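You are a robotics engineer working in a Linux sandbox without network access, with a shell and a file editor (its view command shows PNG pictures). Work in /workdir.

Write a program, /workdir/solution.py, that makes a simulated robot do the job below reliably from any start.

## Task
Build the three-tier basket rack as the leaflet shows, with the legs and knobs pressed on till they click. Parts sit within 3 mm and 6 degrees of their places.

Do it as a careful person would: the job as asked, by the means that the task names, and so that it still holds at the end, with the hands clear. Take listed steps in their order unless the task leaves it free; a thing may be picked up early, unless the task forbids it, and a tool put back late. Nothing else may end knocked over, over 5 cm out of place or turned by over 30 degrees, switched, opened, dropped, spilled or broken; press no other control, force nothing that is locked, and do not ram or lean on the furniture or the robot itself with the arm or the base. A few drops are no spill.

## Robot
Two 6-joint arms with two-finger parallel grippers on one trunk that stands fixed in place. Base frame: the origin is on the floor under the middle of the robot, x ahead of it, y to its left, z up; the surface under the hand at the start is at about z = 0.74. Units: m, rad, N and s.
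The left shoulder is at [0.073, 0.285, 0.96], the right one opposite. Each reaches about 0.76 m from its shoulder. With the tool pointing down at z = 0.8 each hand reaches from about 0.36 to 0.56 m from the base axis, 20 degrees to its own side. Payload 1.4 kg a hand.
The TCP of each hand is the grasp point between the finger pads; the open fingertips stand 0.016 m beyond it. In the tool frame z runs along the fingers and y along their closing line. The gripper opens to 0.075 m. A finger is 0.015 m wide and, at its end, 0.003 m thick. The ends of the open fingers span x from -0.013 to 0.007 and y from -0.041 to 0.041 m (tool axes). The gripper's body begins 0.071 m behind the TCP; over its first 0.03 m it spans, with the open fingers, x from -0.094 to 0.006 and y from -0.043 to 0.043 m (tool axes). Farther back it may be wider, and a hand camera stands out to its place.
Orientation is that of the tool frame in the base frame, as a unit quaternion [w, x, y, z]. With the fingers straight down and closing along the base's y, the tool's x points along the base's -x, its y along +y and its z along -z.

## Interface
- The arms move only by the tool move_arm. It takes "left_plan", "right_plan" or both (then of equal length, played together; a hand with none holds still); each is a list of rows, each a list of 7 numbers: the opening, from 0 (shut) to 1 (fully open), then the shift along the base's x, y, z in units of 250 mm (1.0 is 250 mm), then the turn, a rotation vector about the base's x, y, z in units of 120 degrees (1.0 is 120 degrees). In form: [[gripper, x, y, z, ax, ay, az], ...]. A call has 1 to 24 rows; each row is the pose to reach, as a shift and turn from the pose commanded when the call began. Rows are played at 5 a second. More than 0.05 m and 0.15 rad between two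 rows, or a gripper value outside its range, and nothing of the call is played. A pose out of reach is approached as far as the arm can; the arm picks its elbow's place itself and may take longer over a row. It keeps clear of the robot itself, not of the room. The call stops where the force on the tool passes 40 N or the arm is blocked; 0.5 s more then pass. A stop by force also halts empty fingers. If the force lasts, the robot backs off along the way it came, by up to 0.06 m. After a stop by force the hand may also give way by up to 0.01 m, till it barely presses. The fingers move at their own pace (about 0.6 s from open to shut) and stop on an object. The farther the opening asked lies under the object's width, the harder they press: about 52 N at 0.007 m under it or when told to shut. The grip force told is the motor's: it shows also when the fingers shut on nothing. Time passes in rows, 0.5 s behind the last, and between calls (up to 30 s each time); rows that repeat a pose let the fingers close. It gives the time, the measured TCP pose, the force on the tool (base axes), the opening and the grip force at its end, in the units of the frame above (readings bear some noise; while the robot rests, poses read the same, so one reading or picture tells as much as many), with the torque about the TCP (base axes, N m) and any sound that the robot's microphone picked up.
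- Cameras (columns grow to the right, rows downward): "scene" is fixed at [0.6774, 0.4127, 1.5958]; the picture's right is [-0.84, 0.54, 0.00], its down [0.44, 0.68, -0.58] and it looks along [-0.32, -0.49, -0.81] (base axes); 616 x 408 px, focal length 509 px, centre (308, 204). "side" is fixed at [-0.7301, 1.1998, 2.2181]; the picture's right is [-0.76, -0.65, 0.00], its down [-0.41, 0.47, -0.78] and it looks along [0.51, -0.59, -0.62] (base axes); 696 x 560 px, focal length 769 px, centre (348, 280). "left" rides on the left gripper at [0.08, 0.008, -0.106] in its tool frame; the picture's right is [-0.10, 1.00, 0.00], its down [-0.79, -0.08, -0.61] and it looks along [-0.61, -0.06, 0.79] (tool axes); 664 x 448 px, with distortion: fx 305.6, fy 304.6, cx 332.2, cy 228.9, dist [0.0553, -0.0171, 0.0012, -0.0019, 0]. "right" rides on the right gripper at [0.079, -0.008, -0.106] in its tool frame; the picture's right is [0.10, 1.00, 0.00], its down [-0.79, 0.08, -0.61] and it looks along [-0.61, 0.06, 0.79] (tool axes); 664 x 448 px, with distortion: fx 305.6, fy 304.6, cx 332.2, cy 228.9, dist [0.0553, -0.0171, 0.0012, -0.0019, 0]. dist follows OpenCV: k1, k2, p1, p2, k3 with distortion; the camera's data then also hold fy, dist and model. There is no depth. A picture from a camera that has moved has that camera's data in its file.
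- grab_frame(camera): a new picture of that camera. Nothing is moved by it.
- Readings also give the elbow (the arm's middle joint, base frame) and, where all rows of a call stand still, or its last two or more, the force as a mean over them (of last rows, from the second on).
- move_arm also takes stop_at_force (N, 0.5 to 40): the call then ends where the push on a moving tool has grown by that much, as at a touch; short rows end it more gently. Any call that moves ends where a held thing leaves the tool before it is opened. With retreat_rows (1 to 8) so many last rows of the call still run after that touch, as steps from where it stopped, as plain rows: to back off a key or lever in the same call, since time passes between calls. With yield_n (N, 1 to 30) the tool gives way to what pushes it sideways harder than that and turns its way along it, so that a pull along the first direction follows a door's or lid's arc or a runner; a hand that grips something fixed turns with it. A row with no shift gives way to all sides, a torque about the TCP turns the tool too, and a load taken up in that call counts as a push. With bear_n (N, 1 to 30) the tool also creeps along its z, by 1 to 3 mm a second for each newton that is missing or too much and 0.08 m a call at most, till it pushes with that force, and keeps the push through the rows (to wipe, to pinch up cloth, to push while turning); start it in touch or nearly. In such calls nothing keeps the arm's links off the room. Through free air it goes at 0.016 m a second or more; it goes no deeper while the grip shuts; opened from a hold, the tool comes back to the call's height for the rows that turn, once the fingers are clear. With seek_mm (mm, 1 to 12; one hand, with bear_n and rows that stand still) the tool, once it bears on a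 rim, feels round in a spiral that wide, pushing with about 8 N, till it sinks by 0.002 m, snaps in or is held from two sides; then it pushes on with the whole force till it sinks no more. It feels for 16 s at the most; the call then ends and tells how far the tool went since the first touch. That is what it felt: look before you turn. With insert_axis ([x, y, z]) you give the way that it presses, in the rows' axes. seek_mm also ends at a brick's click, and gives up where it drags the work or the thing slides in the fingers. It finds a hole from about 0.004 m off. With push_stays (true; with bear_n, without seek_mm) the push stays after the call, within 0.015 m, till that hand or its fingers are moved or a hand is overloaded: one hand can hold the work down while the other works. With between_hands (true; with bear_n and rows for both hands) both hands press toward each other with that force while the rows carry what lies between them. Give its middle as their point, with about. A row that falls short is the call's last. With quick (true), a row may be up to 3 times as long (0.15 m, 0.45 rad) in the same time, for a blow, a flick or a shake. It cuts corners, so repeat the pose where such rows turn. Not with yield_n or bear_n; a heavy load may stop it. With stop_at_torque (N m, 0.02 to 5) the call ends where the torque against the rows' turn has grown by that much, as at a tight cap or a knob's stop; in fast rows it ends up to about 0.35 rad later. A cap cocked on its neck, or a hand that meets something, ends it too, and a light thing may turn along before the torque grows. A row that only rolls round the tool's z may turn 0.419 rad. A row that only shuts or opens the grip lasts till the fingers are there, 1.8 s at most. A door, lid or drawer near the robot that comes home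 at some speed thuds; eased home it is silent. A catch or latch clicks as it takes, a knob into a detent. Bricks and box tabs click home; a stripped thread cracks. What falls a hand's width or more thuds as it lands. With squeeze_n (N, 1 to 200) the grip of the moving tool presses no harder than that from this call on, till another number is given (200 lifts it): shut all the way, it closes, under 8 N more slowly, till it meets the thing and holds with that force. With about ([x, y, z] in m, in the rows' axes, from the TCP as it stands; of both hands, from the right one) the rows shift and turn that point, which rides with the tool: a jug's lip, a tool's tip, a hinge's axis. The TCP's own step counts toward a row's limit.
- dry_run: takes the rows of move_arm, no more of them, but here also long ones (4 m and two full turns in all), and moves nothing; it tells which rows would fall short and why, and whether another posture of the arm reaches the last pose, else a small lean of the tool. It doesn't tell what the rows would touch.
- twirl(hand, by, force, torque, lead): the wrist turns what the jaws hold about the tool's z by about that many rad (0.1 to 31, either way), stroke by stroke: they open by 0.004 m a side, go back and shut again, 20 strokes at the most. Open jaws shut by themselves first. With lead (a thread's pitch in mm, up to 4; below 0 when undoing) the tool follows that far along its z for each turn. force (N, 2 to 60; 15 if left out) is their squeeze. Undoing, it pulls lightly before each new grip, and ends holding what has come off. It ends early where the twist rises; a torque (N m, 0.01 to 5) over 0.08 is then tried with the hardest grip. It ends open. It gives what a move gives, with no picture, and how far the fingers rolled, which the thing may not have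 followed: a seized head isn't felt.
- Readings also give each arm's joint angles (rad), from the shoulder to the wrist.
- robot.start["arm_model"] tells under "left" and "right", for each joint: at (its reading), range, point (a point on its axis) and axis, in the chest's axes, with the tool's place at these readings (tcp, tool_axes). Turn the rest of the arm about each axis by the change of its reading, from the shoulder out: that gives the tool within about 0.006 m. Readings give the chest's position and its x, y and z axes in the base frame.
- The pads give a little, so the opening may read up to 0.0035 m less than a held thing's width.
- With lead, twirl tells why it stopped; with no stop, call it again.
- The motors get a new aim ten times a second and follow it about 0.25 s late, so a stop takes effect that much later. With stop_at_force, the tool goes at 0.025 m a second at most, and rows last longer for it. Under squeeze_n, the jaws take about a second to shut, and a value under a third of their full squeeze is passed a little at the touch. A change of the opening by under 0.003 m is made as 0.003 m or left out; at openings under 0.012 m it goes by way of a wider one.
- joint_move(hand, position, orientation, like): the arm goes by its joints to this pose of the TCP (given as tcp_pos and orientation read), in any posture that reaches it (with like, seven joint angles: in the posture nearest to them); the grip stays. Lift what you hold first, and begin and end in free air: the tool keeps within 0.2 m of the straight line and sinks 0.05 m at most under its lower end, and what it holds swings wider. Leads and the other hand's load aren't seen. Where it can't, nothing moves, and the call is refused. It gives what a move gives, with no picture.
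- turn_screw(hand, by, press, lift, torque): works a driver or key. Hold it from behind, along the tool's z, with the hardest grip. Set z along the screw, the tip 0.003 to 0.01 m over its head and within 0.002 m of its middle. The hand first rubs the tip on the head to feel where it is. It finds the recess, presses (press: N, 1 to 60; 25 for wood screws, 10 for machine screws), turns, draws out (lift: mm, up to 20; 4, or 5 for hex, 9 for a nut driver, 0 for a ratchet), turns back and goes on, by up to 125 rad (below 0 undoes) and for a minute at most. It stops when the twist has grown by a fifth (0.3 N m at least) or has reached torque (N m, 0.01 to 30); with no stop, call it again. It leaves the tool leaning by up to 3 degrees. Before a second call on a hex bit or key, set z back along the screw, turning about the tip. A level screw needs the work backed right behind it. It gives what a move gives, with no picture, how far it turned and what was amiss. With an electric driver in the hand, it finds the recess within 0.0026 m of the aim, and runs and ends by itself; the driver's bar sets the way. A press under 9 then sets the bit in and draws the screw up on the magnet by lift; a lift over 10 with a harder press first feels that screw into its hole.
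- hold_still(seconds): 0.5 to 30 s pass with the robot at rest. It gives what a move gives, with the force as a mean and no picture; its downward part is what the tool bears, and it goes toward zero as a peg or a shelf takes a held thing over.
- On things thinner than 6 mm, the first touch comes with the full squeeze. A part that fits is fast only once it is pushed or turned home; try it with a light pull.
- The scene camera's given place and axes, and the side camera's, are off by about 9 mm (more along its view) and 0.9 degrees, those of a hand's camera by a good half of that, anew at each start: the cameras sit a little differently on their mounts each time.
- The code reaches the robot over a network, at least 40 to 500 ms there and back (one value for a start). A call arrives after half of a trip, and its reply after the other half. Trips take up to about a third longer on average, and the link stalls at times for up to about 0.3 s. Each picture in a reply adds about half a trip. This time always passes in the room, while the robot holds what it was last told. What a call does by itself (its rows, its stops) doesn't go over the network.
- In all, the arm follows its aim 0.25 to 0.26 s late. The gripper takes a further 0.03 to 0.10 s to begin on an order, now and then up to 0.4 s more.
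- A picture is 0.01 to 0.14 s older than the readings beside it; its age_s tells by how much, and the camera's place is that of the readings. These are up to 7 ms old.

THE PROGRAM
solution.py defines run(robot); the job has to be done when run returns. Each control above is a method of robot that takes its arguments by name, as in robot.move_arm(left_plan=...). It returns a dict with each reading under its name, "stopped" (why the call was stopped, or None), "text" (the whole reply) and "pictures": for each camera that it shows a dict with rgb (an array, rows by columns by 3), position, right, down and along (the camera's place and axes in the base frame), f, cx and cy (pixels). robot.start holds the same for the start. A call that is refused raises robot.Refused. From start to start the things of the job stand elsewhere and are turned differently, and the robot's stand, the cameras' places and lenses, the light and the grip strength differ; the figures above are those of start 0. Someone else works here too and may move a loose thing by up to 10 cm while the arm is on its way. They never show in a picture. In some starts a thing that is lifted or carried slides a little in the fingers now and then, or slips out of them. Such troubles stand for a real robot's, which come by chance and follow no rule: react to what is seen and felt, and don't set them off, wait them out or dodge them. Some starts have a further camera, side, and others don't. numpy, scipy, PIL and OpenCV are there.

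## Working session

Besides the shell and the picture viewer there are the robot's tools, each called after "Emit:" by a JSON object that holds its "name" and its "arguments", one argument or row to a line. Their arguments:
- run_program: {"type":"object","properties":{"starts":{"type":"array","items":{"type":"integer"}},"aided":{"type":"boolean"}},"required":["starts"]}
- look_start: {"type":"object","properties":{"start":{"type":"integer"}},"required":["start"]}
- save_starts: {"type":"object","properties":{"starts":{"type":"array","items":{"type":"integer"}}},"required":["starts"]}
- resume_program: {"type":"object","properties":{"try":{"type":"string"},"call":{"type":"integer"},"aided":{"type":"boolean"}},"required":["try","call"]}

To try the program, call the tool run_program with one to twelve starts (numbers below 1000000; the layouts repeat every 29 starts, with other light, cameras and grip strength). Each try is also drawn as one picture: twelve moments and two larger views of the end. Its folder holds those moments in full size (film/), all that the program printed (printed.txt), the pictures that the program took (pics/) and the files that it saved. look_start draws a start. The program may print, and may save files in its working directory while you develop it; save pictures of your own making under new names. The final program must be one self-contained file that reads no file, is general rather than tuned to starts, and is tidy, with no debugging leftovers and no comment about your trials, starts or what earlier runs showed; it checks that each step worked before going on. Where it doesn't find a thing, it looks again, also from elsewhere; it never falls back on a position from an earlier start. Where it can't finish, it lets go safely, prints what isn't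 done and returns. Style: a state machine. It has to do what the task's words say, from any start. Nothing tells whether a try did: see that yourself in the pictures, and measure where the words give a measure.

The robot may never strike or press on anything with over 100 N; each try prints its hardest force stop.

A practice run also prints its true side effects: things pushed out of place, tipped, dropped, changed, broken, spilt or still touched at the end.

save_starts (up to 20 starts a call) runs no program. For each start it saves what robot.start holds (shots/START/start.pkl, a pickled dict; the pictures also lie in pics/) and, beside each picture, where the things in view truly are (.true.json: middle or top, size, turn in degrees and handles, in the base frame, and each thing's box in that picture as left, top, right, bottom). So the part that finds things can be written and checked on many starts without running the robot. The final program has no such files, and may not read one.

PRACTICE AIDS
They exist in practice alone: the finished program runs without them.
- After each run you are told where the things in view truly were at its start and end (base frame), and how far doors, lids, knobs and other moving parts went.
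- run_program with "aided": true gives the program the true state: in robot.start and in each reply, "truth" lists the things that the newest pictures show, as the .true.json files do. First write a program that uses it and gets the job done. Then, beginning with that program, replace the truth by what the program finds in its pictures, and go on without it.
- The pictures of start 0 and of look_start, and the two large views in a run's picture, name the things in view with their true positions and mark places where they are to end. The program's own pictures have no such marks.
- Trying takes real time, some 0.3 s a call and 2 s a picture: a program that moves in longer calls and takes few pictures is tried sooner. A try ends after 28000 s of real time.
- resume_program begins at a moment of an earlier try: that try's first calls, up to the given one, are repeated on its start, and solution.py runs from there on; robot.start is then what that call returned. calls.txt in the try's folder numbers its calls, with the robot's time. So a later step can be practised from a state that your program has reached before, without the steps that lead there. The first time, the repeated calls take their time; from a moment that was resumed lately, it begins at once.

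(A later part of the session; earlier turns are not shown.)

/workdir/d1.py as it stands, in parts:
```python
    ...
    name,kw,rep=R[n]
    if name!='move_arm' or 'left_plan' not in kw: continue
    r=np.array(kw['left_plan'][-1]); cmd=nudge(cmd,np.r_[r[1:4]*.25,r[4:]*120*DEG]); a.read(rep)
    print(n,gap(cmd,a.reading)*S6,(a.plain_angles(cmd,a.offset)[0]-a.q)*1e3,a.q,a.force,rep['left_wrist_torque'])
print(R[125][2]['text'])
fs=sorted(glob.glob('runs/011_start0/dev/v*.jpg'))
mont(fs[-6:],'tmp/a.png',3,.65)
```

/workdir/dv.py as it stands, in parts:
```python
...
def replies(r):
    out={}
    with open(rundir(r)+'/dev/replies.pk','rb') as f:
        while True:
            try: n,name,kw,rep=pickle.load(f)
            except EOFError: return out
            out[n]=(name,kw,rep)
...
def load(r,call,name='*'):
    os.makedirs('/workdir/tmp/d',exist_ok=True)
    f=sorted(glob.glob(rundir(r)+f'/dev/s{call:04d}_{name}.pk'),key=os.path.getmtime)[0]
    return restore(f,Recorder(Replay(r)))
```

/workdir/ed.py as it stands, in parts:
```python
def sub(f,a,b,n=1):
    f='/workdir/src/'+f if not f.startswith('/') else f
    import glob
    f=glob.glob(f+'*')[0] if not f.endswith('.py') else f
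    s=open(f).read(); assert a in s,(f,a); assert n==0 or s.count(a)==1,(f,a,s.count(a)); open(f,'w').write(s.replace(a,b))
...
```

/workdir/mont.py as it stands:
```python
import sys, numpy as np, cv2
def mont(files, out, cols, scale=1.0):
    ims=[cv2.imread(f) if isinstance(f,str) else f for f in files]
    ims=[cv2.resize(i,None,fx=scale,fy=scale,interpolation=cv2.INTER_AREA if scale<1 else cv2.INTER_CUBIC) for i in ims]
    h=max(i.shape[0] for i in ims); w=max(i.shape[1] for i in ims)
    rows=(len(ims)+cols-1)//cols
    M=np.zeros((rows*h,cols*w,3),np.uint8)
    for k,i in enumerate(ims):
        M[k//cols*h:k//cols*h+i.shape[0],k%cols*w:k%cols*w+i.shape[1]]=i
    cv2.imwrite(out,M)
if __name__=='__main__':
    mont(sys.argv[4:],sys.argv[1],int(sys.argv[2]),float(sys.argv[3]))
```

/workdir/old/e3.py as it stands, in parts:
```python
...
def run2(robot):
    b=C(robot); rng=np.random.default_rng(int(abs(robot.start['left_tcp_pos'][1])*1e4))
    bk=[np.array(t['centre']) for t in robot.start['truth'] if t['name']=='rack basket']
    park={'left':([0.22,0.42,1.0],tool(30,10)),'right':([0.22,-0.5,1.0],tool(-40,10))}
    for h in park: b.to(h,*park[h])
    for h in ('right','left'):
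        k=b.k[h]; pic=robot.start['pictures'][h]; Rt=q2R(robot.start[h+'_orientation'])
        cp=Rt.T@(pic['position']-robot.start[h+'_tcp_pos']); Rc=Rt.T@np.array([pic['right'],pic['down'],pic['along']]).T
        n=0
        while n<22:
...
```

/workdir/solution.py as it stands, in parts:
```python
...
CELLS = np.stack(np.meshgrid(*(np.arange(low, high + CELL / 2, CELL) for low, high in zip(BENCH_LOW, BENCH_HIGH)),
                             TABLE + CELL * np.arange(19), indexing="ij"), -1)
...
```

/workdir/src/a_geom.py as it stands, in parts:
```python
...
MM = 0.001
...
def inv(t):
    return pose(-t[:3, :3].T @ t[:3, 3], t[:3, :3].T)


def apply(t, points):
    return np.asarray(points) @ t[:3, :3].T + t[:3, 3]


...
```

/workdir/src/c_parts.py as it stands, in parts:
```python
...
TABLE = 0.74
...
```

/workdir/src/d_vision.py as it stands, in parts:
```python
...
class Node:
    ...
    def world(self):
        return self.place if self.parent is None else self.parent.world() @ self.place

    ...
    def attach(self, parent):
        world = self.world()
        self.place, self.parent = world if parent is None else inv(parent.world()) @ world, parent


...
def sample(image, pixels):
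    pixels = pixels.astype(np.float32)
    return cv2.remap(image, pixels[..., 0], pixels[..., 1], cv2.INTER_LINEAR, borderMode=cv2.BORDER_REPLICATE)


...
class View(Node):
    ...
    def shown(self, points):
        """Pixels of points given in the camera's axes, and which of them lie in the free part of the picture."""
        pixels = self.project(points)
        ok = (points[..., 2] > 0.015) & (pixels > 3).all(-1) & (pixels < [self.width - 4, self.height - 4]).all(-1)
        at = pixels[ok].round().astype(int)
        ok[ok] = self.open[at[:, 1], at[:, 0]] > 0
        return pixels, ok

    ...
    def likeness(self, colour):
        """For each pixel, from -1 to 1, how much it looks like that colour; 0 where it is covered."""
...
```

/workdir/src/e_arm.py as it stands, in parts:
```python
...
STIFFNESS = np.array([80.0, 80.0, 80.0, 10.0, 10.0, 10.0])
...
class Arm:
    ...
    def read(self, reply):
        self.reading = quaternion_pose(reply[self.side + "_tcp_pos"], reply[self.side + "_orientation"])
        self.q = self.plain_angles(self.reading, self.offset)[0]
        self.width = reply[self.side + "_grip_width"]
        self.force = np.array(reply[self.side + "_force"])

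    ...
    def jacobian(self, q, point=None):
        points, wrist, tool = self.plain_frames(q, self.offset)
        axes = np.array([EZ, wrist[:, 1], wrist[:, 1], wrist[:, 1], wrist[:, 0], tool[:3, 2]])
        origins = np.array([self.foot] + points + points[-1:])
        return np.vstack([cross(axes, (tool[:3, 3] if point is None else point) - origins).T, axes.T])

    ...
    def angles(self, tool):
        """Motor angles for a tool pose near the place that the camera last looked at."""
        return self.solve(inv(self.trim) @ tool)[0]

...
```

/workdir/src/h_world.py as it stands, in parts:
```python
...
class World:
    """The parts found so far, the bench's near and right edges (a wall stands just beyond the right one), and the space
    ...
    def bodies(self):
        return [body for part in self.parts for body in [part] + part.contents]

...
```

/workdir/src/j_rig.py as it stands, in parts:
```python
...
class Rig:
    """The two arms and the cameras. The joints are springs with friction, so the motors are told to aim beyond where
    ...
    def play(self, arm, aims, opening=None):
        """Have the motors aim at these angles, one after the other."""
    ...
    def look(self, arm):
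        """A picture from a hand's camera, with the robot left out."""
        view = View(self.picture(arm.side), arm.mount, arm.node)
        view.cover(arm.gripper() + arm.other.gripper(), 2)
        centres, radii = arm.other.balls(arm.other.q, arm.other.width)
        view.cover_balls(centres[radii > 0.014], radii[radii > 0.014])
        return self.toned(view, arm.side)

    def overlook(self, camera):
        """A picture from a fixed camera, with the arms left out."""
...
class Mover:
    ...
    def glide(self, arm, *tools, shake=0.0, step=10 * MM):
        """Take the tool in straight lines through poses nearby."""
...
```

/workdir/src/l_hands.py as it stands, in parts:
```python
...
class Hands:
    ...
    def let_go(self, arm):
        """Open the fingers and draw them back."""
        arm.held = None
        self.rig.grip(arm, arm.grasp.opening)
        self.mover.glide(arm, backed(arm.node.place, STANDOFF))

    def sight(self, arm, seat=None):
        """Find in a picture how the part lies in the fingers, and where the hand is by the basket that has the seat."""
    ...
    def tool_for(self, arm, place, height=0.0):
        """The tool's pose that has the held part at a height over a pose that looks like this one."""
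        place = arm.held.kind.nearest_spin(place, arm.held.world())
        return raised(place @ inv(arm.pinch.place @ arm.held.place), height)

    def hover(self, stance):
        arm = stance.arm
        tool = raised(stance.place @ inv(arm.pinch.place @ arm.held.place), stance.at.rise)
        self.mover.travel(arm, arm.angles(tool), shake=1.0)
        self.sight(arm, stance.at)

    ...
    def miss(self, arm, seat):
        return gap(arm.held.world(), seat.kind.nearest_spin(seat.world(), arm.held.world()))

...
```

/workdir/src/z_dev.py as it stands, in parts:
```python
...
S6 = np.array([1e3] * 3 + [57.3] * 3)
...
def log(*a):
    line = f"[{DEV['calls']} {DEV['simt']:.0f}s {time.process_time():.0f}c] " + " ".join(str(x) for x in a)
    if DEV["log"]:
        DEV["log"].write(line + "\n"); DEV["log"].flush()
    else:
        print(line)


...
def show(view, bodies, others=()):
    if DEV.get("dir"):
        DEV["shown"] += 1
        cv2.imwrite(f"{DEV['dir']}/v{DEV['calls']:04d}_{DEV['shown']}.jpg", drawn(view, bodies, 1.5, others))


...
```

```bash
cd /workdir && cat src/m_job.py src/z_dev.py build.py dv.py ed.py
```

```text
# ---------------------------------------------------------------- choosing what to do

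def footprint_gap(place, points):
    """How far, seen from above, the nearest of the points lies outside a basket at this pose."""
    outside = np.abs(apply(inv(place), points)[:, :2]) - BASKET.shape.high[:2]
    return np.linalg.norm(np.maximum(outside, 0), axis=1).min()


def floor_points(kind):
    """Points that fill a kind of part as seen from above."""
    xs, ys = (np.linspace(low, high, int((high - low) / 0.02) + 2) for low, high in zip(kind.shape.low[:2], kind.shape.high[:2]))
    return np.vstack([kind.skin, [(x, y, kind.shape.middle[2]) for x in xs for y in ys]])


class Foreman:
    """Chooses the site, the next part and the way to move it."""

    def __init__(self, world, planner, scout):
        self.world, self.planner, self.scout = world, planner, scout
        self.steps = leaflet()
        self.site = self.steps[0][0]
        self.dislikes = {}
        self.area = None

    def open_seats(self):
        return [seat for step in self.steps for seat in step if not seat.part]

    def next_seat(self):
        """The open seat of the first open step that is farthest from the robot."""
        step = next((step for step in self.steps if any(not seat.part for seat in step)), [])
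        return max((seat for seat in step if not seat.part), key=lambda seat: seat.world()[0, 3], default=None)

    def supply(self, seat):
        return [part for part in self.scout.of(seat.kind, seat.colour) if not part.built and part.trust() >= SURE]

    def loose_parts(self):
        return [part for part in self.world.parts if not part.built and part.kind is not HOLDER and part.colour != "green"]

    def choose_site(self):
        """Where both arms can reach all of the rack, with little in the way."""
        green = self.supply(self.site)[0]
        others = [(part, apply(part.world(), floor_points(part.kind))) for part in self.world.parts if part is not green]

        def cost(place):
            x, y = place[:2, 3]
            total = ((x - 0.435) / 0.04) ** 4 + ((y + 0.02) / 0.07) ** 4 + (wrap(yaw_of(place) - 90 * DEG, math.pi) / (14 * DEG)) ** 2
            for part, points in others:
                room = footprint_gap(place, points)
                if part.kind is HOLDER:
                    total += max(0.1 - room, 0) * 40 + 100 * (room < 0.03)
                else:
                    total += (6 if part.kind is BASKET else 1) * (room < 0.015) + 0.4 * (room < 0.035)
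            return total + 30 * (~self.world.bare(apply(place, floor_points(BASKET)))).mean()

        options = [flat_pose(x, y, TABLE, yaw * DEG) for x in np.arange(0.39, 0.49, 0.01) for y in np.arange(-0.12, 0.08, 0.015)
                   for yaw in (80, 90, 100)]
        self.site.place = min(options, key=cost)
        if self.area is None:
            kit = np.vstack([points for _, points in others] + [apply(place, BASKET.skin) for place in (green.place, self.site.place)])
            self.area = ConvexHull(kit[:, :2]).equations

    def takes(self, part, place=None):
        place = part.world() if place is None else place
        stances = [stance for arm in self.world.arms
                   for stance in self.planner.stances(arm, part.kind.grasps, place @ part.kind.spins, lift_of(part), [part])]
        for stance in stances:
            stance.at = part
            stance.cost += self.dislikes.get((part, stance.arm, stance.grasp), 0)
        return sorted(stances, key=lambda stance: stance.cost)

    def puts(self, seat, skip, takes=None):
        """The stances at a seat; with takes, only those with their grasps."""
        stances = []
        for arm in self.world.arms:
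            grasps = seat.kind.grasps if takes is None else list(dict.fromkeys(t.grasp for t in takes if t.arm is arm))
            if grasps:
                stances += self.planner.stances(arm, grasps, seat.world() @ seat.kind.spins, seat.rise, skip, bool(seat.parent))
        for stance in stances:
            stance.at = seat
            stance.cost += self.dislikes.get((seat, stance.arm, stance.grasp), 0)
        return sorted(stances, key=lambda stance: stance.cost)

    def foresee(self, part):
        """Have the planner see the rack as it will be when the last such part is needed; returns that step's seats."""
        seats = self.open_seats()
        last = max(k for k, seat in enumerate(seats) if (seat.kind, seat.colour) == (part.kind, part.colour))
        self.world.ghosts = [seat.ghost for seat in seats[:last]]
        return next(step for step in self.steps if seats[last] in step)

    def in_the_way(self):
        """The parts that lie on the site, or that no hand could get at once the rack stands."""
        found, everything = [], self.world.parts
        for part in self.loose_parts():
            if footprint_gap(self.site.world(), apply(part.world(), floor_points(part.kind))) < 0.012:
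                found.append(part)
                continue
            self.foresee(part)
            self.world.parts = [other for other in everything if other.kind is HOLDER]
            takes = self.takes(part)
            self.world.ghosts = []
            if (not takes or takes[0].cost > 2.5) and any(take.cost < (takes[0].cost - 0.5 if takes else 9) for take in self.takes(part)):
                found.append(part)
            self.world.parts = everything
        return found

    def bring(self, seat, takes):
        """The best plan that takes a part to a seat."""
        skip = list({take.at for take in takes if take.at is take.arm.held} | set(self.supply(seat) if seat is self.site else []))
        return self.planner.connect(seat.kind, takes, self.puts(seat, skip), skip)

    def spots(self, part, rest):
        """Free places for a part on the bench, among the kit, with their costs; the best first."""
        count = 700
        places = poses(RANDOM.uniform([0.26, -0.5, TABLE], [0.62, 0.45, TABLE], (count, 3)),
                       turns(RANDOM.uniform(0, 2 * math.pi, count), 2)) @ rest
        points = floor_points(part.kind) @ np.swapaxes(places[:, :3, :3], 1, 2) + places[:, None, :3, 3]
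        points[..., 2] = TABLE + 0.012
        ok = self.world.bare(points).all(1) & (points[..., 0].min(1) > 0.235)
        others = np.vstack([apply(other.world(), floor_points(other.kind))[:, :2]
                            for other in self.world.standing() if other is not part])
        spots = []
        for place, own in zip(places[ok], points[ok]):
            room = min(cdist(own[:, :2], others).min() - 0.008, self.world.foreign(own).min() - 0.01)
            off_site = footprint_gap(self.site.world(), own)
            outside = (own[:, :2] @ self.area[:, :2].T + self.area[:, 2]).max()
            reach = min(np.linalg.norm((place[:3, 3] - arm.foot)[:2]) for arm in self.world.arms)
            if room > 0.008 and off_site > 0.03:
                spots.append((0.02 / min(room, 0.04) + 0.05 / min(off_site, 0.1) + 2 * off_site + 25 * max(outside, 0)
                              + ((reach - 0.36) / 0.2) ** 2 + 10 * (~self.world.clean(own)).mean() ** 0.5, place))
        return sorted(spots, key=lambda spot: spot[0])

    def set_aside(self, part, takes):
        """A plan that lays a part on a free spot from which it can later be taken to its seat."""
        kind, best, least = part.kind, None, np.inf
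        later = [put for seat in self.foresee(part) for put in self.puts(seat, [part, seat.ghost] + self.supply(self.site))]
        ghosts, self.world.ghosts = self.world.ghosts, []
        rest = kind.rests[0]
        for count, (cost, place) in enumerate(self.spots(part, rest)):
            if count > 40 or cost + (4.0 if count < 12 else 6.0) > least:
                break
            plan = self.planner.connect(kind, takes, self.puts(Seat(kind, part.colour, place), [part], takes), [part], False)
            if plan and cost + plan.cost < least:
                self.world.ghosts = ghosts
                again = self.takes(part, place)
                self.world.ghosts = []
                then = self.planner.connect(kind, again, later, [part], False)
                cost += plan.cost + (then.cost if then else again[0].cost + 5 if again else np.inf)
                if cost < least:
                    best, least = plan, cost
        log("aside", kind.name, least)
        return best

    def plan(self):
        """The next move of a part, or None."""
        seat = self.next_seat()
        blocking = self.in_the_way() if seat is self.site else []
        log("blocking", [p.kind.name for p in blocking])
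        for part, takes in sorted(((part, self.takes(part)) for part in blocking), key=lambda pair: pair[1][0].cost if pair[1] else 99):
            plan = takes and self.set_aside(part, takes)
            if plan:
                return plan
        takes = sorted((take for part in self.supply(seat) for take in self.takes(part)), key=lambda take: take.cost)
        return self.bring(seat, takes) if takes else None


# ---------------------------------------------------------------- the state machine

class Job:
    """Each state is a method that returns the next state."""

    def __init__(self, robot):
        self.rig = Rig(robot)
        self.world = World(self.rig.arms)
        planner = Planner(self.world)
        self.mover = Mover(self.rig, planner)
        self.scout = Scout(self.rig, self.world, self.mover)
        self.hands = Hands(self.rig, self.world, planner, self.mover, self.scout)
        self.foreman = Foreman(self.world, planner, self.scout)
        self.plan = None
        self.searches = self.troubles = 0

    def run(self, state):
        while state:
            checkpoint(self, state)
            try:
                state = state()
            except Trouble as trouble:
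                print(trouble)
                state = self.recover

    def survey(self):
        self.scout.survey()
        return self.search

    def search(self):
        log("missing", [(k.name, c) for k, c in self.scout.missing()])
        if self.scout.missing() and self.searches < 12:
            self.searches += 1
            self.scout.search()
            return self.search
        if not self.foreman.site.part:
            self.foreman.choose_site()
            log("site", self.foreman.site.place[:2, 3], yaw_of(self.foreman.site.place) / DEG)
        return self.decide

    def decide(self):
        if not self.foreman.open_seats():
            return self.finish
        self.plan = self.foreman.plan()
        if not self.plan:
            return self.give_up
        describe(self.plan)
        return self.take

    def take(self):
        self.hands.take(self.plan.take)
        return self.hand_over if self.plan.give else self.put

    def hand_over(self):
        self.hands.hand_over(self.plan.give, self.plan.receive)
        return self.put

    def put(self):
        seat, part = self.plan.put.at, self.plan.take.at
        if seat.parent:
            self.hands.mate(self.plan.put)
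        else:
            self.hands.lay(self.plan.put)
            if seat is self.foreman.site:
                seat.place = part.place
        if seat.parent or seat is self.foreman.site:
            seat.part, part.built, part.parent, part.place = part, True, seat, np.eye(4)
        return self.decide

    def recover(self):
        self.troubles += 1
        if any(arm.held for arm in self.rig.arms) or self.troubles > 5:
            return self.give_up
        return self.search

    def finish(self):
        for arm in self.rig.arms:
            self.mover.park(arm)

    def give_up(self):
        print("not done:", ", ".join(f"{seat.colour} {seat.kind.name}" for seat in self.foreman.open_seats()))


def run(robot):
    job = Job(robot)
    job.run(job.survey)


# ---------------------------------------------------------------- DEV
import pickle, gzip, os, time, sys, traceback, glob
np.set_printoptions(precision=2, suppress=True, linewidth=170)
S6 = np.array([1e3] * 3 + [57.3] * 3)
DEV = dict(calls=0, t0=time.time(), log=None, replies=[], simt=0.0, shown=0)


def log(*a):
    line = f"[{DEV['calls']} {DEV['simt']:.0f}s {time.process_time():.0f}c] " + " ".join(str(x) for x in a)
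    if DEV["log"]:
        DEV["log"].write(line + "\n"); DEV["log"].flush()
    else:
        print(line)


def describe(plan):
    def one(s):
        return f"{s.arm.side[0]} c{s.cost:.1f} at{s.tool[:3,3]*1e3//1} tilt{math.degrees(math.acos(-s.tool[2,2])):.0f}"
    g = plan.take.grasp
    log("PLAN", plan.take.at.colour, plan.take.at.kind.name, one(plan.take), "->", "pass " + one(plan.give) + " " + one(plan.receive) + " ->" if plan.give else "",
        "SEAT" if plan.put.at.parent else "spot", one(plan.put), "grasp", g.tool[:3, 3] * 1e3 // 1, g.tool[:3, 2])


def drawn(v, bodies, s=1.5, others=()):
    im = cv2.resize(v.rgb[..., ::-1].astype(np.uint8), None, fx=s, fy=s, interpolation=cv2.INTER_CUBIC)
    for b in bodies:
        P, u, n, o = v.outline(b, list(bodies) + list(others))
        for p, k in zip(u, o):
            cv2.circle(im, (int(((p[0] + .5) * s - .5) * 16), int(((p[1] + .5) * s - .5) * 16)), 11, (255, 0, 255) if k else (255, 255, 0), -1, cv2.LINE_AA, 4)
    return im


def show(view, bodies, others=()):
    if DEV.get("dir"):
        DEV["shown"] += 1
        cv2.imwrite(f"{DEV['dir']}/v{DEV['calls']:04d}_{DEV['shown']}.jpg", drawn(view, bodies, 1.5, others))


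def constants():
    out = {"TRUNK": TRUNK, "PALM": PALM}
    for k in (BASKET, DIVIDER, LEG, KNOB, CUP, HOLDER):
        out["K" + k.name] = k; out["S" + k.name] = k.shape
    return out


class Saver(pickle.Pickler):
    def persistent_id(self, obj):
        if isinstance(obj, Recorder): return "robot"
        if isinstance(obj, type) and obj.__module__ == Node.__module__: return "T" + obj.__name__
        if isinstance(obj, Grasp):
            for k in (BASKET, DIVIDER, LEG, KNOB, CUP):
                if any(obj is g for g in k.grasps): return ("G", k.name, obj.tool.tobytes(), obj.width)
        if isinstance(obj, (Kind, Shape)):
            return next(n for n, c in constants().items() if c is obj)
        return None


class Loader(pickle.Unpickler):
    def persistent_load(self, pid):
        if pid == "robot": return self.robot
        if isinstance(pid, tuple):
            tool = np.frombuffer(pid[2]).reshape(4, 4).copy()
            return next((g for g in constants()["K" + pid[1]].grasps if np.allclose(g.tool, tool, atol=1e-6)), Grasp(tool, pid[3], 0))
        if pid[0] == "T" and pid != "TRUNK": return globals()[pid[1:]]
        return constants()[pid]


def checkpoint(job, state):
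    log("STATE", state.__name__)
    if DEV.get("dir"):
        field, job.world.field = job.world.field, None
        pairs, job.mover.planner.pairs = job.mover.planner.pairs, {}
        with gzip.open(f"{DEV['dir']}/s{DEV['calls']:04d}_{state.__name__}.pk", "wb", 1) as f:
            Saver(f).dump((job, state.__name__, RANDOM.bit_generator.state, DEV["calls"]))
        job.world.field, job.mover.planner.pairs = field, pairs


def restore(path, robot):
    loader = Loader(gzip.open(path)); loader.robot = robot
    job, name, RANDOM.bit_generator.state, DEV["calls"] = loader.load()
    return job, getattr(job, name)


class Recorder:
    def __init__(self, robot):
        self.robot, self.start = robot, robot.start
        self.Refused = getattr(robot, "Refused", Exception)

    def __getattr__(self, name):
        def call(**kw):
            DEV["calls"] += 1
            reply = getattr(self.robot, name)(**kw)
            DEV["simt"] = reply.get("time", DEV["simt"])
            if DEV.get("dir"):
                with open(f"{DEV['dir']}/replies.pk", "ab") as f:
                    light = dict(reply, pictures={c: dict(p, rgb=cv2.imencode(".png", p["rgb"], [cv2.IMWRITE_PNG_COMPRESSION, 1])[1]) for c, p in (reply.get("pictures") or {}).items()})
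                    pickle.dump((DEV["calls"], name, kw, light), f)
            if name != "grab_frame":
                odd = [l for l in reply["text"].split("\n") if l.strip() and not l.startswith(("left_", "right_", "time", "chest", "left ", "right "))]
                if odd: log("  TEXT", " | ".join(odd)[:400])
            return reply
        return call


def run(robot):
    os.makedirs("dev", exist_ok=True)
    DEV["dir"] = "dev"; DEV["log"] = open("log.txt", "w")
    rec = Recorder(robot)
    pickle.dump(robot.start, open("dev/start.pk", "wb"))
    global print
    say = print
    print = lambda *a: (log("PRINT", *a), say(*a))
    try:
        if RESUME:
            job, state = restore(RESUME, rec)
            state = getattr(job, RESUME_STATE) if RESUME_STATE else state
        else:
            job = Job(rec); state = job.survey
        job.run(state)
    except SystemExit:
        pass
    except Exception:
        log(traceback.format_exc()); say(traceback.format_exc()[-600:])
    say("calls", DEV["calls"], "sim", DEV["simt"], "cpu", round(time.process_time()), "real", round(time.time() - DEV["t0"]))
import glob,sys,re
args=sys.argv[1:]
src=''.join(open(f).read() for f in sorted(glob.glob('/workdir/src/[a-w]_*.py')))
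if args and args[0]=='final':
    import ast
    drop=set()
    for n in ast.walk(ast.parse(src)):
        if isinstance(n,ast.Expr) and isinstance(n.value,ast.Call) and getattr(n.value.func,'id','') in('log','show','describe','checkpoint'):
            drop|=set(range(n.lineno,n.end_lineno+1))
    src=''.join(l for k,l in enumerate(src.splitlines(True),1) if k not in drop and not l.rstrip().endswith('# DEV'))
    src=re.sub(r'\n{4,}','\n\n\n',src)
else:
    resume=None
    if args: resume=sorted(glob.glob(f'/workdir/runs/{args[0]}*/dev/s{int(args[1]):04d}_*.pk'),key=lambda f:__import__('os').path.getmtime(f))[0]
    src+=open('/workdir/src/z_dev.py').read()+f'\nRESUME={resume!r}\nRESUME_STATE={(args[2] if len(args)>2 else None)!r}\n'
    for f in sorted(glob.glob('/workdir/src/x_*.py')): src+=open(f).read()
    print(resume)
compile(src,'solution.py','exec')
open('/workdir/solution.py','w').write(src)
import pickle,glob,time,os,sys
for f in sorted(glob.glob('/workdir/src/[a-w]_*.py'))+['/workdir/src/z_dev.py']: exec(compile(open(f).read(),f,'exec'))
sys.path.insert(0,'/workdir')
from mont import mont
def rundir(r): return glob.glob(f'/workdir/runs/{r}*')[0]
def replies(r):
    out={}
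    with open(rundir(r)+'/dev/replies.pk','rb') as f:
        while True:
            try: n,name,kw,rep=pickle.load(f)
            except EOFError: return out
            out[n]=(name,kw,rep)
class Replay:
    def __init__(s,r):
        s.rep=replies(r); s.start=pickle.load(open(rundir(r)+'/dev/start.pk','rb')); s.Refused=Exception
    def __getattr__(s,name):
        def call(**kw):
            if DEV['calls'] not in s.rep: raise SystemExit('replay over')
            n,k,rep=s.rep[DEV['calls']]
            if n!=name or (name=='grab_frame' and k!=kw): raise SystemExit(f'replay diverged at {DEV["calls"]}: {n} vs {name}')
            return dict(rep,pictures={c:dict(p,rgb=cv2.imdecode(p['rgb'],1)) for c,p in rep['pictures'].items()})
        return call
def load(r,call,name='*'):
    os.makedirs('/workdir/tmp/d',exist_ok=True)
    f=sorted(glob.glob(rundir(r)+f'/dev/s{call:04d}_{name}.pk'),key=os.path.getmtime)[0]
    return restore(f,Recorder(Replay(r)))
def sub(f,a,b,n=1):
    f='/workdir/src/'+f if not f.startswith('/') else f
    import glob
    f=glob.glob(f+'*')[0] if not f.endswith('.py') else f
    s=open(f).read(); assert a in s,(f,a); assert n==0 or s.count(a)==1,(f,a,s.count(a)); open(f,'w').write(s.replace(a,b))
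def between(f,a,b,new):
    import glob
    f=glob.glob('/workdir/src/'+f+'*')[0]
    s=open(f).read(); assert s.count(a)==1,(f,a,s.count(a)); i=s.index(a); j=s.index(b,i+1) if b else len(s); open(f,'w').write(s[:i]+new+s[j:])
```

View /workdir/start0/pics/000_scene.png

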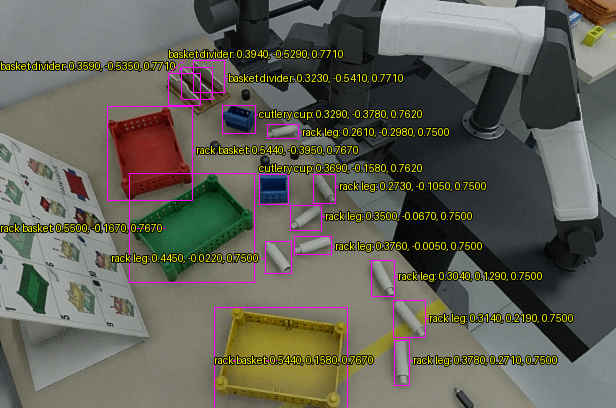

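```bash
cd /workdir && tail -40 runs/011_start0/log.txt | cut -c1-230; cat d2.py; ls runs/011_start0/dev | tail -30
```

```text
[105 286s 44c] eased [ 0.91  0.23 -0.21  0.23 -0.6  -0.02] [ 2.   2.2 -1. ]
[106 286s 44c]   fit Node [-1.13  0.08  0.3  -0.   -0.71  0.01] [1.76 0.28 2.11 0.69 3.09 0.46]
[106 286s 44c]   fit Node [-0.04 -0.04 -0.37 -0.1   0.15 -0.  ] [1.34 1.34 0.04 0.06 0.05 0.3 ]
[106 286s 44c]   fit Seat [ 0.18  0.15  0.    0.   -0.    0.12] [1.34 1.34 0.01 0.01 0.01 0.3 ]
[106 286s 44c]   seen divider shown 0.16 score 0.98 edges 1.00
[106 286s 44c]   seen basket shown 0.81 score 0.92 edges 0.90
[106 286s 44c] seen [ 2.21  0.06 -0.65  0.13 -1.16 -0.16]
[109 291s 44c] STATE decide
[109 291s 44c] blocking []
[109 291s 46c] PLAN white leg l c1.3 at[314. 239. 759.] tilt40 ->  SEAT l c0.9 at[473. -85. 836.] tilt50 grasp [-10.   0.  55.] [ 0.77  0.   -0.64]
[109 291s 46c] STATE take
[112 302s 46c] focus leg shown 1.00 score 0.95
[112 302s 46c] restance [ 0.12  2.14  0.    0.   -0.   -0.19]
[113 306s 46c] at grasp [-0.72  1.2   1.98  0.03  0.04  0.24]
[114 308s 46c] closed 18.700000000000003 20.0
[115 309s 46c] STATE put
[117 319s 46c]   sag [ 0.06  0.84  4.61  0.12 -0.77 -0.49] miss [-0.65  0.82 -0.33]
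[118 319s 47c]   fit Node [-0.93  0.01  0.14 -0.05  1.58  0.05] [0.56 0.14 0.53 0.54 1.01 0.45]
[118 319s 47c]   fit Node [ 0.18 -0.33  0.23 -0.   -0.04 -0.  ] [1.37 1.36 0.72 0.23 0.25 0.29]
[118 319s 47c]   fit Seat [-0.73  1.33 -0.   -0.    0.    0.15] [1.7  1.58 0.01 0.01 0.01 0.41]
[118 319s 47c]   seen leg shown 0.75 score 0.58 edges 0.88
[118 319s 47c]   seen basket shown 0.16 score 0.97 edges 0.95
[118 319s 47c] hover [-0.51 -0.37 20.24  1.04  1.1   0.  ]
[119 323s 47c]   sag [ 0.49  6.49 -1.21 -1.7   0.06 -0.67] miss [ 0.5  -0.16 -0.82]
[119 323s 47c] aligned [ 0.57 -0.21 14.12 -0.12 -0.09 -0.  ]
[120 323s 47c]   fit Node [-0.23 -0.01  0.22 -0.04  0.4   0.05] [0.62 0.14 0.62 0.54 1.15 0.44]
[120 323s 47c]   fit Node [-0.08  0.01  0.4   0.04  0.03  0.  ] [1.37 1.36 0.74 0.22 0.23 0.29]
[120 323s 47c]   fit Seat [ 0.32 -0.03 -0.   -0.   -0.    0.08] [1.76 1.64 0.01 0.01 0.01 0.42]
[120 323s 47c]   seen leg shown 0.76 score 0.55 edges 0.84
[120 323s 47c]   seen basket shown 0.16 score 0.97 edges 0.96
[120 323s 47c] seen [-0.01 -0.14 14.5   0.22  0.21  0.  ]
[121 326s 47c] entered [ 0.51 -0.31  9.53 -0.2  -0.17 -0.  ] [0.3 0.7 2.6]
[122 328s 47c] down [ 0.16 -0.6   1.93 -0.2  -0.17 -0.  ] [-0.7  0.7  1.9]
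[123 330s 47c] pushed 4 [-0.48 -0.13  0.61 -0.23  0.06 -0.  ] [ 0.9 -0.9  4.2]
[124 332s 47c] pushed 8 [-2.34  0.16 -1.54  0.04  0.5   0.  ] [-2.7  3.1  8.3]
[125 334s 47c]   TEXT stops so far: 1 | stopped in row 6 (left hand): the arm was blocked; the commanded pose is now the measured one
[125 334s 47c] PRINT the left arm was stopped: stopped in row 6 (left hand): the arm was blocked; the commanded pose is now the measured one
[125 334s 47c] STATE recover
[125 334s 47c] STATE give_up
[125 334s 47c] PRINT not done: white leg, white leg, white leg, white leg, yellow basket, white divider, white leg, white leg, white leg, white leg, red basket, white divider, black knob, black knob, black knob, black knob, blue c
exec(open('dv.py').read())
from collections import defaultdict
ims=[]
class Fake:
    def __init__(s,st): s.start=st
    def grab_frame(s,camera): return s.start
for s in range(29):
    st=pickle.load(open(f'shots/{s}/start.pkl','rb')); rig=Rig(Fake(st)); W=World(rig.arms); row=[]
    for c in('scene','side'):
        if c in st['pictures']: W.carve(rig.overlook(c)); row.append((round(W.near,2),round(W.right,2)))
    a=rig.arms[1]; c,r=a.balls(a.q,OPEN); c2,r2=a.balls(a.parking,OPEN)
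    print(s,np.array(row).ravel(),'start arm %.3f park %.3f'%((c[:,1]-r).min(),(c2[:,1]-r2).min()))
for r in('011_start24','011_start20','011_start17'):
    R=replies(r); job,_=load(r,0); a=job.rig.arms[1]; W=World(job.rig.arms); DEV['calls']=3; job.rig.hear(R[3][2]); W.carve(job.rig.overlook('scene')); row=[]
    for n,(name,kw,rep) in R.items():
        if rep.get('stopped'):
            a.read(rep); c,rr=a.balls(a.q,OPEN); row.append((c[:,1]-rr).min()*1e3)
    print(r,W.near,W.right,np.array(row))
s0039_take.pk
s0044_put.pk
s0052_decide.pk
s0052_take.pk
s0057_put.pk
s0064_decide.pk
s0064_take.pk
s0070_put.pk
s0078_decide.pk
s0078_take.pk
s0083_put.pk
s0091_decide.pk
s0091_take.pk
s0096_put.pk
s0109_decide.pk
s0109_take.pk
s0115_put.pk
s0125_give_up.pk
s0125_recover.pk
start.pk
v0047_1.jpg
v0059_2.jpg
v0073_3.jpg
v0086_4.jpg
v0099_5.jpg
v0101_6.jpg
v0106_7.jpg
v0109_8.jpg
v0118_9.jpg
v0120_10.jpg
```

```bash
cd /workdir && cat > d3.py <<'E'
exec(open('dv.py').read())
R=replies('011_start0')
for n in (122,123,124,125):
    name,kw,rep=R[n]
    print(n,rep['time'],len(kw['left_plan']),rep['left_tcp_pos'],rep['left_force'],rep['left_wrist_torque'])
    print(np.array(kw['left_plan'])[:,1:]*[250,250,250,120,120,120])
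print(R[125][2]['text'])
E
python3 d3.py; tail -30 runs/011_start0/printed.txt | cut -c1-300; ls runs/011_start0
```

```text
122 327.5 3 [0.4665, -0.091, 0.8486] [-0.7, 0.7, 1.9] [0.06, 0.07, 0.01]
[[ 0.87 -0.79  1.5  -0.23 -0.27  0.01]
 [ 0.23 -0.41 -2.37 -0.07 -0.14  0.02]
 [-0.14 -0.29 -5.78  0.03 -0.07  0.03]]
123 329.6 6 [0.4661, -0.0905, 0.8473] [0.9, -0.9, 4.2] [0.05, 0.01, 0.01]
[[ -5.22   7.71 -14.44   2.54   2.86  -0.54]
 [-16.28  12.35 -18.06   3.25   3.86   0.44]
 [-14.23  15.86 -30.54   4.78   5.41  -0.54]
 [-15.96  12.83 -19.85   3.48   4.08   0.3 ]
 [-14.78  14.82 -26.99   4.36   4.96  -0.26]
 [-15.21  14.07 -24.31   4.03   4.63  -0.05]]
124 331.7 6 [0.4647, -0.0905, 0.8452] [-2.7, 3.1, 8.3] [-0.14, -0.16, -0.03]
[[ -8.5   10.39 -21.6    2.98   3.35  -0.48]
 [-19.66  15.56 -24.47   3.83   4.22   0.51]
 [-18.43  19.41 -36.2    5.22   5.91  -0.47]
 [-19.46  16.1  -26.15   4.03   4.46   0.37]
 [-18.75  18.28 -32.86   4.83   5.42  -0.19]
 [-19.    17.45 -30.35   4.53   5.06   0.02]]
125 334.3 6 [0.472, -0.0964, 0.856] [-0.9, 0.6, 0.6] [-0.09, -0.1, 0.01]
[[-12.41  13.77 -22.98   3.46   4.06  -0.45]
 [-26.26  22.01 -28.12   5.06   5.4    0.54]
 [-25.97  26.14 -38.81   6.27   7.25  -0.41]
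 [-26.2   22.58 -29.66   5.23   5.66   0.4 ]
 [-26.02  24.94 -35.77   5.93   6.71  -0.14]
 [-26.08  24.05 -33.48   5.67   6.32   0.06]]
time: 334.3
left_tcp_pos: [0.472, -0.0964, 0.856]
left_orientation: [0.44, 0.303, 0.825, -0.187]
left_force: [-0.9, 0.6, 0.6]
left_wrist_torque: [-0.09, -0.1, 0.01]
left_grip_width: 0.0187
left_finger_force: 51.9
left_joint angles: [0.764, 0.677, 0.0, 1.733, -0.265, 1.581, 0.056]
left_elbow: [0.1939, 0.171, 1.166]
right_tcp_pos: [0.3001, -0.4199, 1.0381]
right_orientation: [0.092, 0.223, 0.97, -0.025]
right_force: [-0.3, -0.4, 0.2]
right_wrist_torque: [0.03, 0.01, -0.05]
right_grip_width: 0.0194
right_finger_force: 0.0
right_joint angles: [-0.459, 0.003, 0.0, 1.574, 1.374, 1.576, -0.009]
right_elbow: [0.079, -0.309, 1.2242]
left joints allow a turn about the tool's z of: [2.094, -1.92]
chest position: [-0.0001, -0.0, 0.96]
chest axes: [[1.0, 0.0, 0.0], [0.0, 1.0, 0.0], [0.0, 0.0, 1.0]]
stops so far: 1
stopped in row 6 (left hand): the arm was blocked; the commanded pose is now the measured one
the left arm was stopped: stopped in row 6 (left hand): the arm was blocked; the commanded pose is now the measured one
not done: white leg, white leg, white leg, white leg, yellow basket, white divider, white leg, white leg, white leg, white leg, red basket, white divider, black knob, black knob, black knob, black knob, blue cup, blue cup
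calls 125 sim 334.3 cpu 47 real 391
calls.txt
dev
film
film.png
log.txt
pics
printed.txt
solution.py
```

```bash
cd /workdir && cat > src/x_press.py <<'E'


def x_mate(self, stance):
    self.world.near, self.world.right = 0.25, -0.7
    arm, part, seat = stance.arm, stance.arm.held, stance.at
    self.hover(stance)
    self.mover.glide(arm, self.tool_for(arm, seat.world(), seat.depth + 3 * MM), shake=1.0)
    self.sight(arm, seat)
    self.mover.glide(arm, self.tool_for(arm, seat.world(), seat.depth - 6 * MM), step=2 * MM)
    self.mover.glide(arm, self.tool_for(arm, seat.world(), 0), step=4 * MM)
    log("down", self.miss(arm, seat) * S6, arm.force)
    q = arm.angles(self.tool_for(arm, seat.world()))
    push = arm.jacobian(q, seat.world()[:3, 3])[2] * -1 / STIFFNESS
    for force in (3, 5, 7, 9, 11, 13, 16, 20, 24, 28):
        n = int(force / 5) + 1
        ramp = [force * (k + 1) / n for k in range(n)]
        clicks = self.rig.clicks
        try:
            self.rig.play(arm, [q - arm.sag + push * f for f in ramp + [force] * 3 + ramp[::-1][1:] + [1, 1]])
        except Trouble as t:
            log(t)
        log("pulsed", force, self.miss(arm, seat) * S6, arm.force)
        self.sight(arm, seat)
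        log("seen", self.miss(arm, seat) * S6)
        if self.rig.clicks > clicks:
            break
    part.attach(seat)
    self.let_go(arm)
    view = self.rig.look(arm)
    show(view, [p for p in self.world.parts if p.built or p is part], self.world.bodies())
    raise SystemExit
Hands.mate = x_mate
E
python3 build.py 011_start0 115
```

```text
/workdir/runs/011_start0/dev/s0115_put.pk
```

Emit:
{"name": "resume_program", "arguments": {
  "try": "011_start0",
  "call": 115
}}

```text
start 0: the program ran to its end; ended at 310 s after 0 calls; force stops 0; side effects: rk leg5 is still touched; picture: runs/012_start0/film.png
truly, at the start (base frame, m): rack basket middle [0.55, -0.167, 0.767], turned 7.0 degrees; basket divider middle [0.323, -0.541, 0.771], turned -81.0 degrees; rack basket middle [0.544, 0.158, 0.767], turned 138.0 degrees; basket divider middle [0.359, -0.535, 0.771], turned -81.0 degrees; rack basket middle [0.544, -0.395, 0.767], turned -102.0 degrees; basket divider middle [0.394, -0.529, 0.771], turned -81.0 degrees; cutlery cup middle [0.329, -0.378, 0.762], turned -55.0 degrees; cutlery cup middle [0.369, -0.158, 0.762], turned 148.0 degrees; rack leg middle [0.445, -0.022, 0.75], turned -89.0 degrees; rack leg middle [0.261, -0.298, 0.75], turned -14.0 degrees; rack leg middle [0.378, 0.271, 0.75], turned 55.0 degrees; rack leg middle [0.35, -0.067, 0.75], turned 8.0 degrees; rack leg middle [0.304, 0.129, 0.75], turned 77.0 degrees; rack leg middle [0.314, 0.219, 0.75], turned 88.0 degrees; rack leg middle [0.376, -0.005, 0.75], turned -12.0 degrees; rack leg middle [0.273, -0.105, 0.75], turned 82.0 degrees
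truly, at the end (base frame, m): rack basket middle [0.416, -0.003, 0.767], turned 90.0 degrees; basket divider middle [0.416, -0.003, 0.769], turned 0.0 degrees; rack basket middle [0.544, 0.158, 0.767], turned 138.0 degrees; basket divider middle [0.359, -0.535, 0.771], turned -80.0 degrees; rack basket middle [0.544, -0.395, 0.767], turned -102.0 degrees; basket divider middle [0.394, -0.529, 0.771], turned -80.0 degrees; cutlery cup middle [0.329, -0.378, 0.762], turned -55.0 degrees; cutlery cup middle [0.369, -0.158, 0.762], turned 148.0 degrees; rack leg middle [0.432, -0.289, 0.75], turned -130.0 degrees; rack leg middle [0.261, -0.298, 0.75], turned -14.0 degrees; rack leg middle [0.378, 0.271, 0.75], turned 55.0 degrees; rack leg middle [0.297, 0.017, 0.75], turned 3.0 degrees; rack leg middle [0.304, 0.129, 0.75], turned 77.0 degrees; rack leg middle [0.312, 0.218, 0.77], turned -11.0 degrees; rack leg middle [0.327, -0.288, 0.75], turned -108.0 degrees; rack leg middle [0.273, -0.105, 0.75], turned 82.0 degrees
^^^^^^^^^^^^^^^^^^^^^^^^^^^^^^^^^^^^^^^^^^
  File "solution.py", line 1251, in room
    room = np.minimum.reduce([self.foreign(points), points[:, 2] - TABLE, points[:, 1] - self.right + WALL])
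                              ~~~~~~~~~~~~^^^^^^^^
  File "solution.py", line 1228, in foreign
    solid[(CELLS[..., 0] < self.near + 0.025) | (CELLS[..., 1] < self.right + 0.025)] = False
    ~~~~~^^^^^^^^^^^^^^^^^^^^^^^^^^^^^^^^^^^^^^^^^^^^^^^^^^^^^^^^^^^^^^^^^^^^^^^^^^^^
IndexError: boolean index did not match indexed array along axis 0; size of axis is 67 but size of corresponding boolean axis is 69

calls 115 sim 0.0 cpu 1 real 297
```

```bash
cd /workdir && python3 - <<'E'
from ed import *
sub('/workdir/src/x_press.py','''    arm, part, seat = stance.arm, stance.arm.held, stance.at
    self.hover''','''    w = self.world; d = np.array(CELLS.shape[:3]) - w.unknown.shape; log(d)
    w.unknown = np.pad(w.unknown, ((d[0], 0), (d[1], 0), (0, 0))); w.cleanness = np.zeros(CELLS.shape[:2])
    arm, part, seat = stance.arm, stance.arm.held, stance.at
    self.hover''')
E
grep -n "BENCH_LOW, BENCH_HIGH =" runs/011_start0/solution.py; python3 build.py 011_start0 115
```

```text
1016:BENCH_LOW, BENCH_HIGH = np.array([0.19, -0.70]), np.array([0.85, 0.62])
/workdir/runs/011_start0/dev/s0115_put.pk
```

Emit:
{"name": "resume_program", "arguments": {
  "try": "011_start0",
  "call": 115
}}

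```text
start 0: the program ran to its end; ended at 370 s after 30 calls; force stops 0; side effects: none; picture: runs/013_start0/film.png
truly, at the start (base frame, m): rack basket middle [0.55, -0.167, 0.767], turned 7.0 degrees; basket divider middle [0.323, -0.541, 0.771], turned -81.0 degrees; rack basket middle [0.544, 0.158, 0.767], turned 138.0 degrees; basket divider middle [0.359, -0.535, 0.771], turned -81.0 degrees; rack basket middle [0.544, -0.395, 0.767], turned -102.0 degrees; basket divider middle [0.394, -0.529, 0.771], turned -81.0 degrees; cutlery cup middle [0.329, -0.378, 0.762], turned -55.0 degrees; cutlery cup middle [0.369, -0.158, 0.762], turned 148.0 degrees; rack leg middle [0.445, -0.022, 0.75], turned -89.0 degrees; rack leg middle [0.261, -0.298, 0.75], turned -14.0 degrees; rack leg middle [0.378, 0.271, 0.75], turned 55.0 degrees; rack leg middle [0.35, -0.067, 0.75], turned 8.0 degrees; rack leg middle [0.304, 0.129, 0.75], turned 77.0 degrees; rack leg middle [0.314, 0.219, 0.75], turned 88.0 degrees; rack leg middle [0.376, -0.005, 0.75], turned -12.0 degrees; rack leg middle [0.273, -0.105, 0.75], turned 82.0 degrees
truly, at the end (base frame, m): rack basket middle [0.416, -0.003, 0.767], turned 90.0 degrees; basket divider middle [0.416, -0.003, 0.769], turned 0.0 degrees; rack basket middle [0.544, 0.158, 0.767], turned 138.0 degrees; basket divider middle [0.359, -0.535, 0.771], turned -80.0 degrees; rack basket middle [0.544, -0.395, 0.767], turned -102.0 degrees; basket divider middle [0.394, -0.529, 0.771], turned -80.0 degrees; cutlery cup middle [0.329, -0.378, 0.762], turned -55.0 degrees; cutlery cup middle [0.369, -0.158, 0.762], turned 148.0 degrees; rack leg middle [0.432, -0.289, 0.75], turned -130.0 degrees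; rack leg middle [0.261, -0.298, 0.75], turned -14.0 degrees; rack leg middle [0.378, 0.271, 0.75], turned 55.0 degrees; rack leg middle [0.297, 0.017, 0.75], turned 3.0 degrees; rack leg middle [0.304, 0.129, 0.75], turned 77.0 degrees; rack leg middle [0.476, -0.093, 0.818], turned 141.0 degrees; rack leg middle [0.327, -0.288, 0.75], turned -108.0 degrees; rack leg middle [0.273, -0.105, 0.75], turned 82.0 degrees
calls 145 sim 368.9 cpu 3 real 105
```

```bash
cd /workdir && grep -v " fit " runs/013_start0/log.txt | cut -c1-200 | grep -v "seen [a-z]"
```

```text
[115 0s 1c] STATE put
[115 0s 1c] [2 8 0]
[117 319s 1c]   sag [-0.06  2.17 -3.08  5.26  1.92  0.95] miss [-0.05 -0.38  1.07]
[119 324s 1c]   sag [ 0.9   6.08 -1.75  4.91  1.58 -0.48] miss [-0.2   0.5  -1.51]
[122 327s 1c] down [-0.56 -0.45  1.44  0.05  0.01  0.  ] [-0.2  0.6  1.7]
[123 330s 1c] pulsed 3 [-0.09  0.47  1.55 -0.05  0.04  0.  ] [ 0.3 -0.1  2.1]
[124 330s 2c] seen [-0.14  0.27  2.16 -0.16  0.01  0.  ]
[125 333s 2c] pulsed 5 [ 0.06  0.46  2.17 -0.16  0.01  0.  ] [-1.5  1.4  1.8]
[126 333s 2c] seen [-0.09  0.33  2.22 -0.34 -0.15 -0.  ]
[127 336s 2c] pulsed 7 [-0.44 -0.16  2.41 -0.31 -0.21 -0.  ] [-1.7  0.4  1.1]
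[128 336s 2c] seen [-0.21  0.51  2.29 -0.15 -0.02 -0.  ]
[129 339s 2c] pulsed 9 [-1.41 -0.47  1.87 -0.05  0.09  0.  ] [-2.3  3.   1.1]
[130 339s 2c] seen [-0.12  0.33  2.19 -0.08  0.09  0.  ]
[131 343s 2c] pulsed 11 [ 0.07  0.39  2.48 -0.2   0.08  0.  ] [ 1.2 -0.8  1. ]
[132 343s 2c] seen [-0.11  0.4   2.2  -0.38 -0.15 -0.  ]
[133 347s 2c] pulsed 13 [ 1.31  1.71  2.22 -0.49 -0.16 -0.  ] [ 0.5 -0.4  0.9]
[134 347s 2c] seen [-0.1   0.42  2.25 -0.3   0.07  0.  ]
[135 351s 2c]   TEXT heard: snap
[135 351s 2c] pulsed 16 [-1.36 -0.64  0.82 -0.11  0.26  0.  ] [ 1.4 -1.3  1. ]
[136 351s 3c] seen [ 0.62 -0.49  0.88 -0.2   0.38  0.  ]
[137 355s 3c] pulsed 20 [ 1.6   0.13  0.78 -0.15  0.37  0.  ] [ 1.1 -1.5  1.6]
[138 355s 3c] seen [ 0.96 -0.79  0.85 -0.2   0.32  0.  ]
[139 360s 3c] pulsed 24 [ 1.25 -0.79  0.97 -0.33  0.26  0.  ] [ 0.4 -0.3  1.4]
[140 360s 3c] seen [ 1.06 -0.85  0.78 -0.17  0.31  0.  ]
[141 364s 3c] pulsed 28 [ 0.74 -1.72  0.76 -0.22  0.33  0.  ] [0.5 0.6 0.3]
[142 364s 3c] seen [ 1.07 -0.84  0.72 -0.21  0.29  0.  ]
```

```bash
cd /workdir && rm src/x_press.py && cat > d2.py <<'E'
exec(open('dv.py').read())
ims=[]
class Fake:
    def __init__(s,st): s.start=st
    def grab_frame(s,camera): return s.start
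for s in range(29):
    st=pickle.load(open(f'shots/{s}/start.pkl','rb')); rig=Rig(Fake(st)); W=World(rig.arms); row=[]
    v=rig.overlook('scene')
    xs,ys=np.meshgrid(np.arange(0.15,0.9,0.005),np.arange(-0.9,-0.3,0.005),indexing='ij')
    P=np.stack([xs,ys,xs*0+TABLE],-1); px,ok=v.shown(apply(inv(v.world()),P))
    im=(sample(v.rgb,px)*(0.3+0.7*ok[...,None])).astype(np.uint8)[...,::-1].copy()
    b=(sample(v.likeness('bench'),px)>0)&ok
    im2=np.dstack([b*255]*3).astype(np.uint8); im2[~ok]=90
    cv2.putText(im,str(s),(2,12),0,0.45,(0,0,255),1)
    ims.append(np.hstack([im,im2]))
ims.append(ims[-1]*0)
cv2.imwrite('tmp/a.png',np.vstack([np.hstack(ims[k:k+6]) for k in range(0,30,6)]))
E
python3 d2.py
```

```text
(no output)
```

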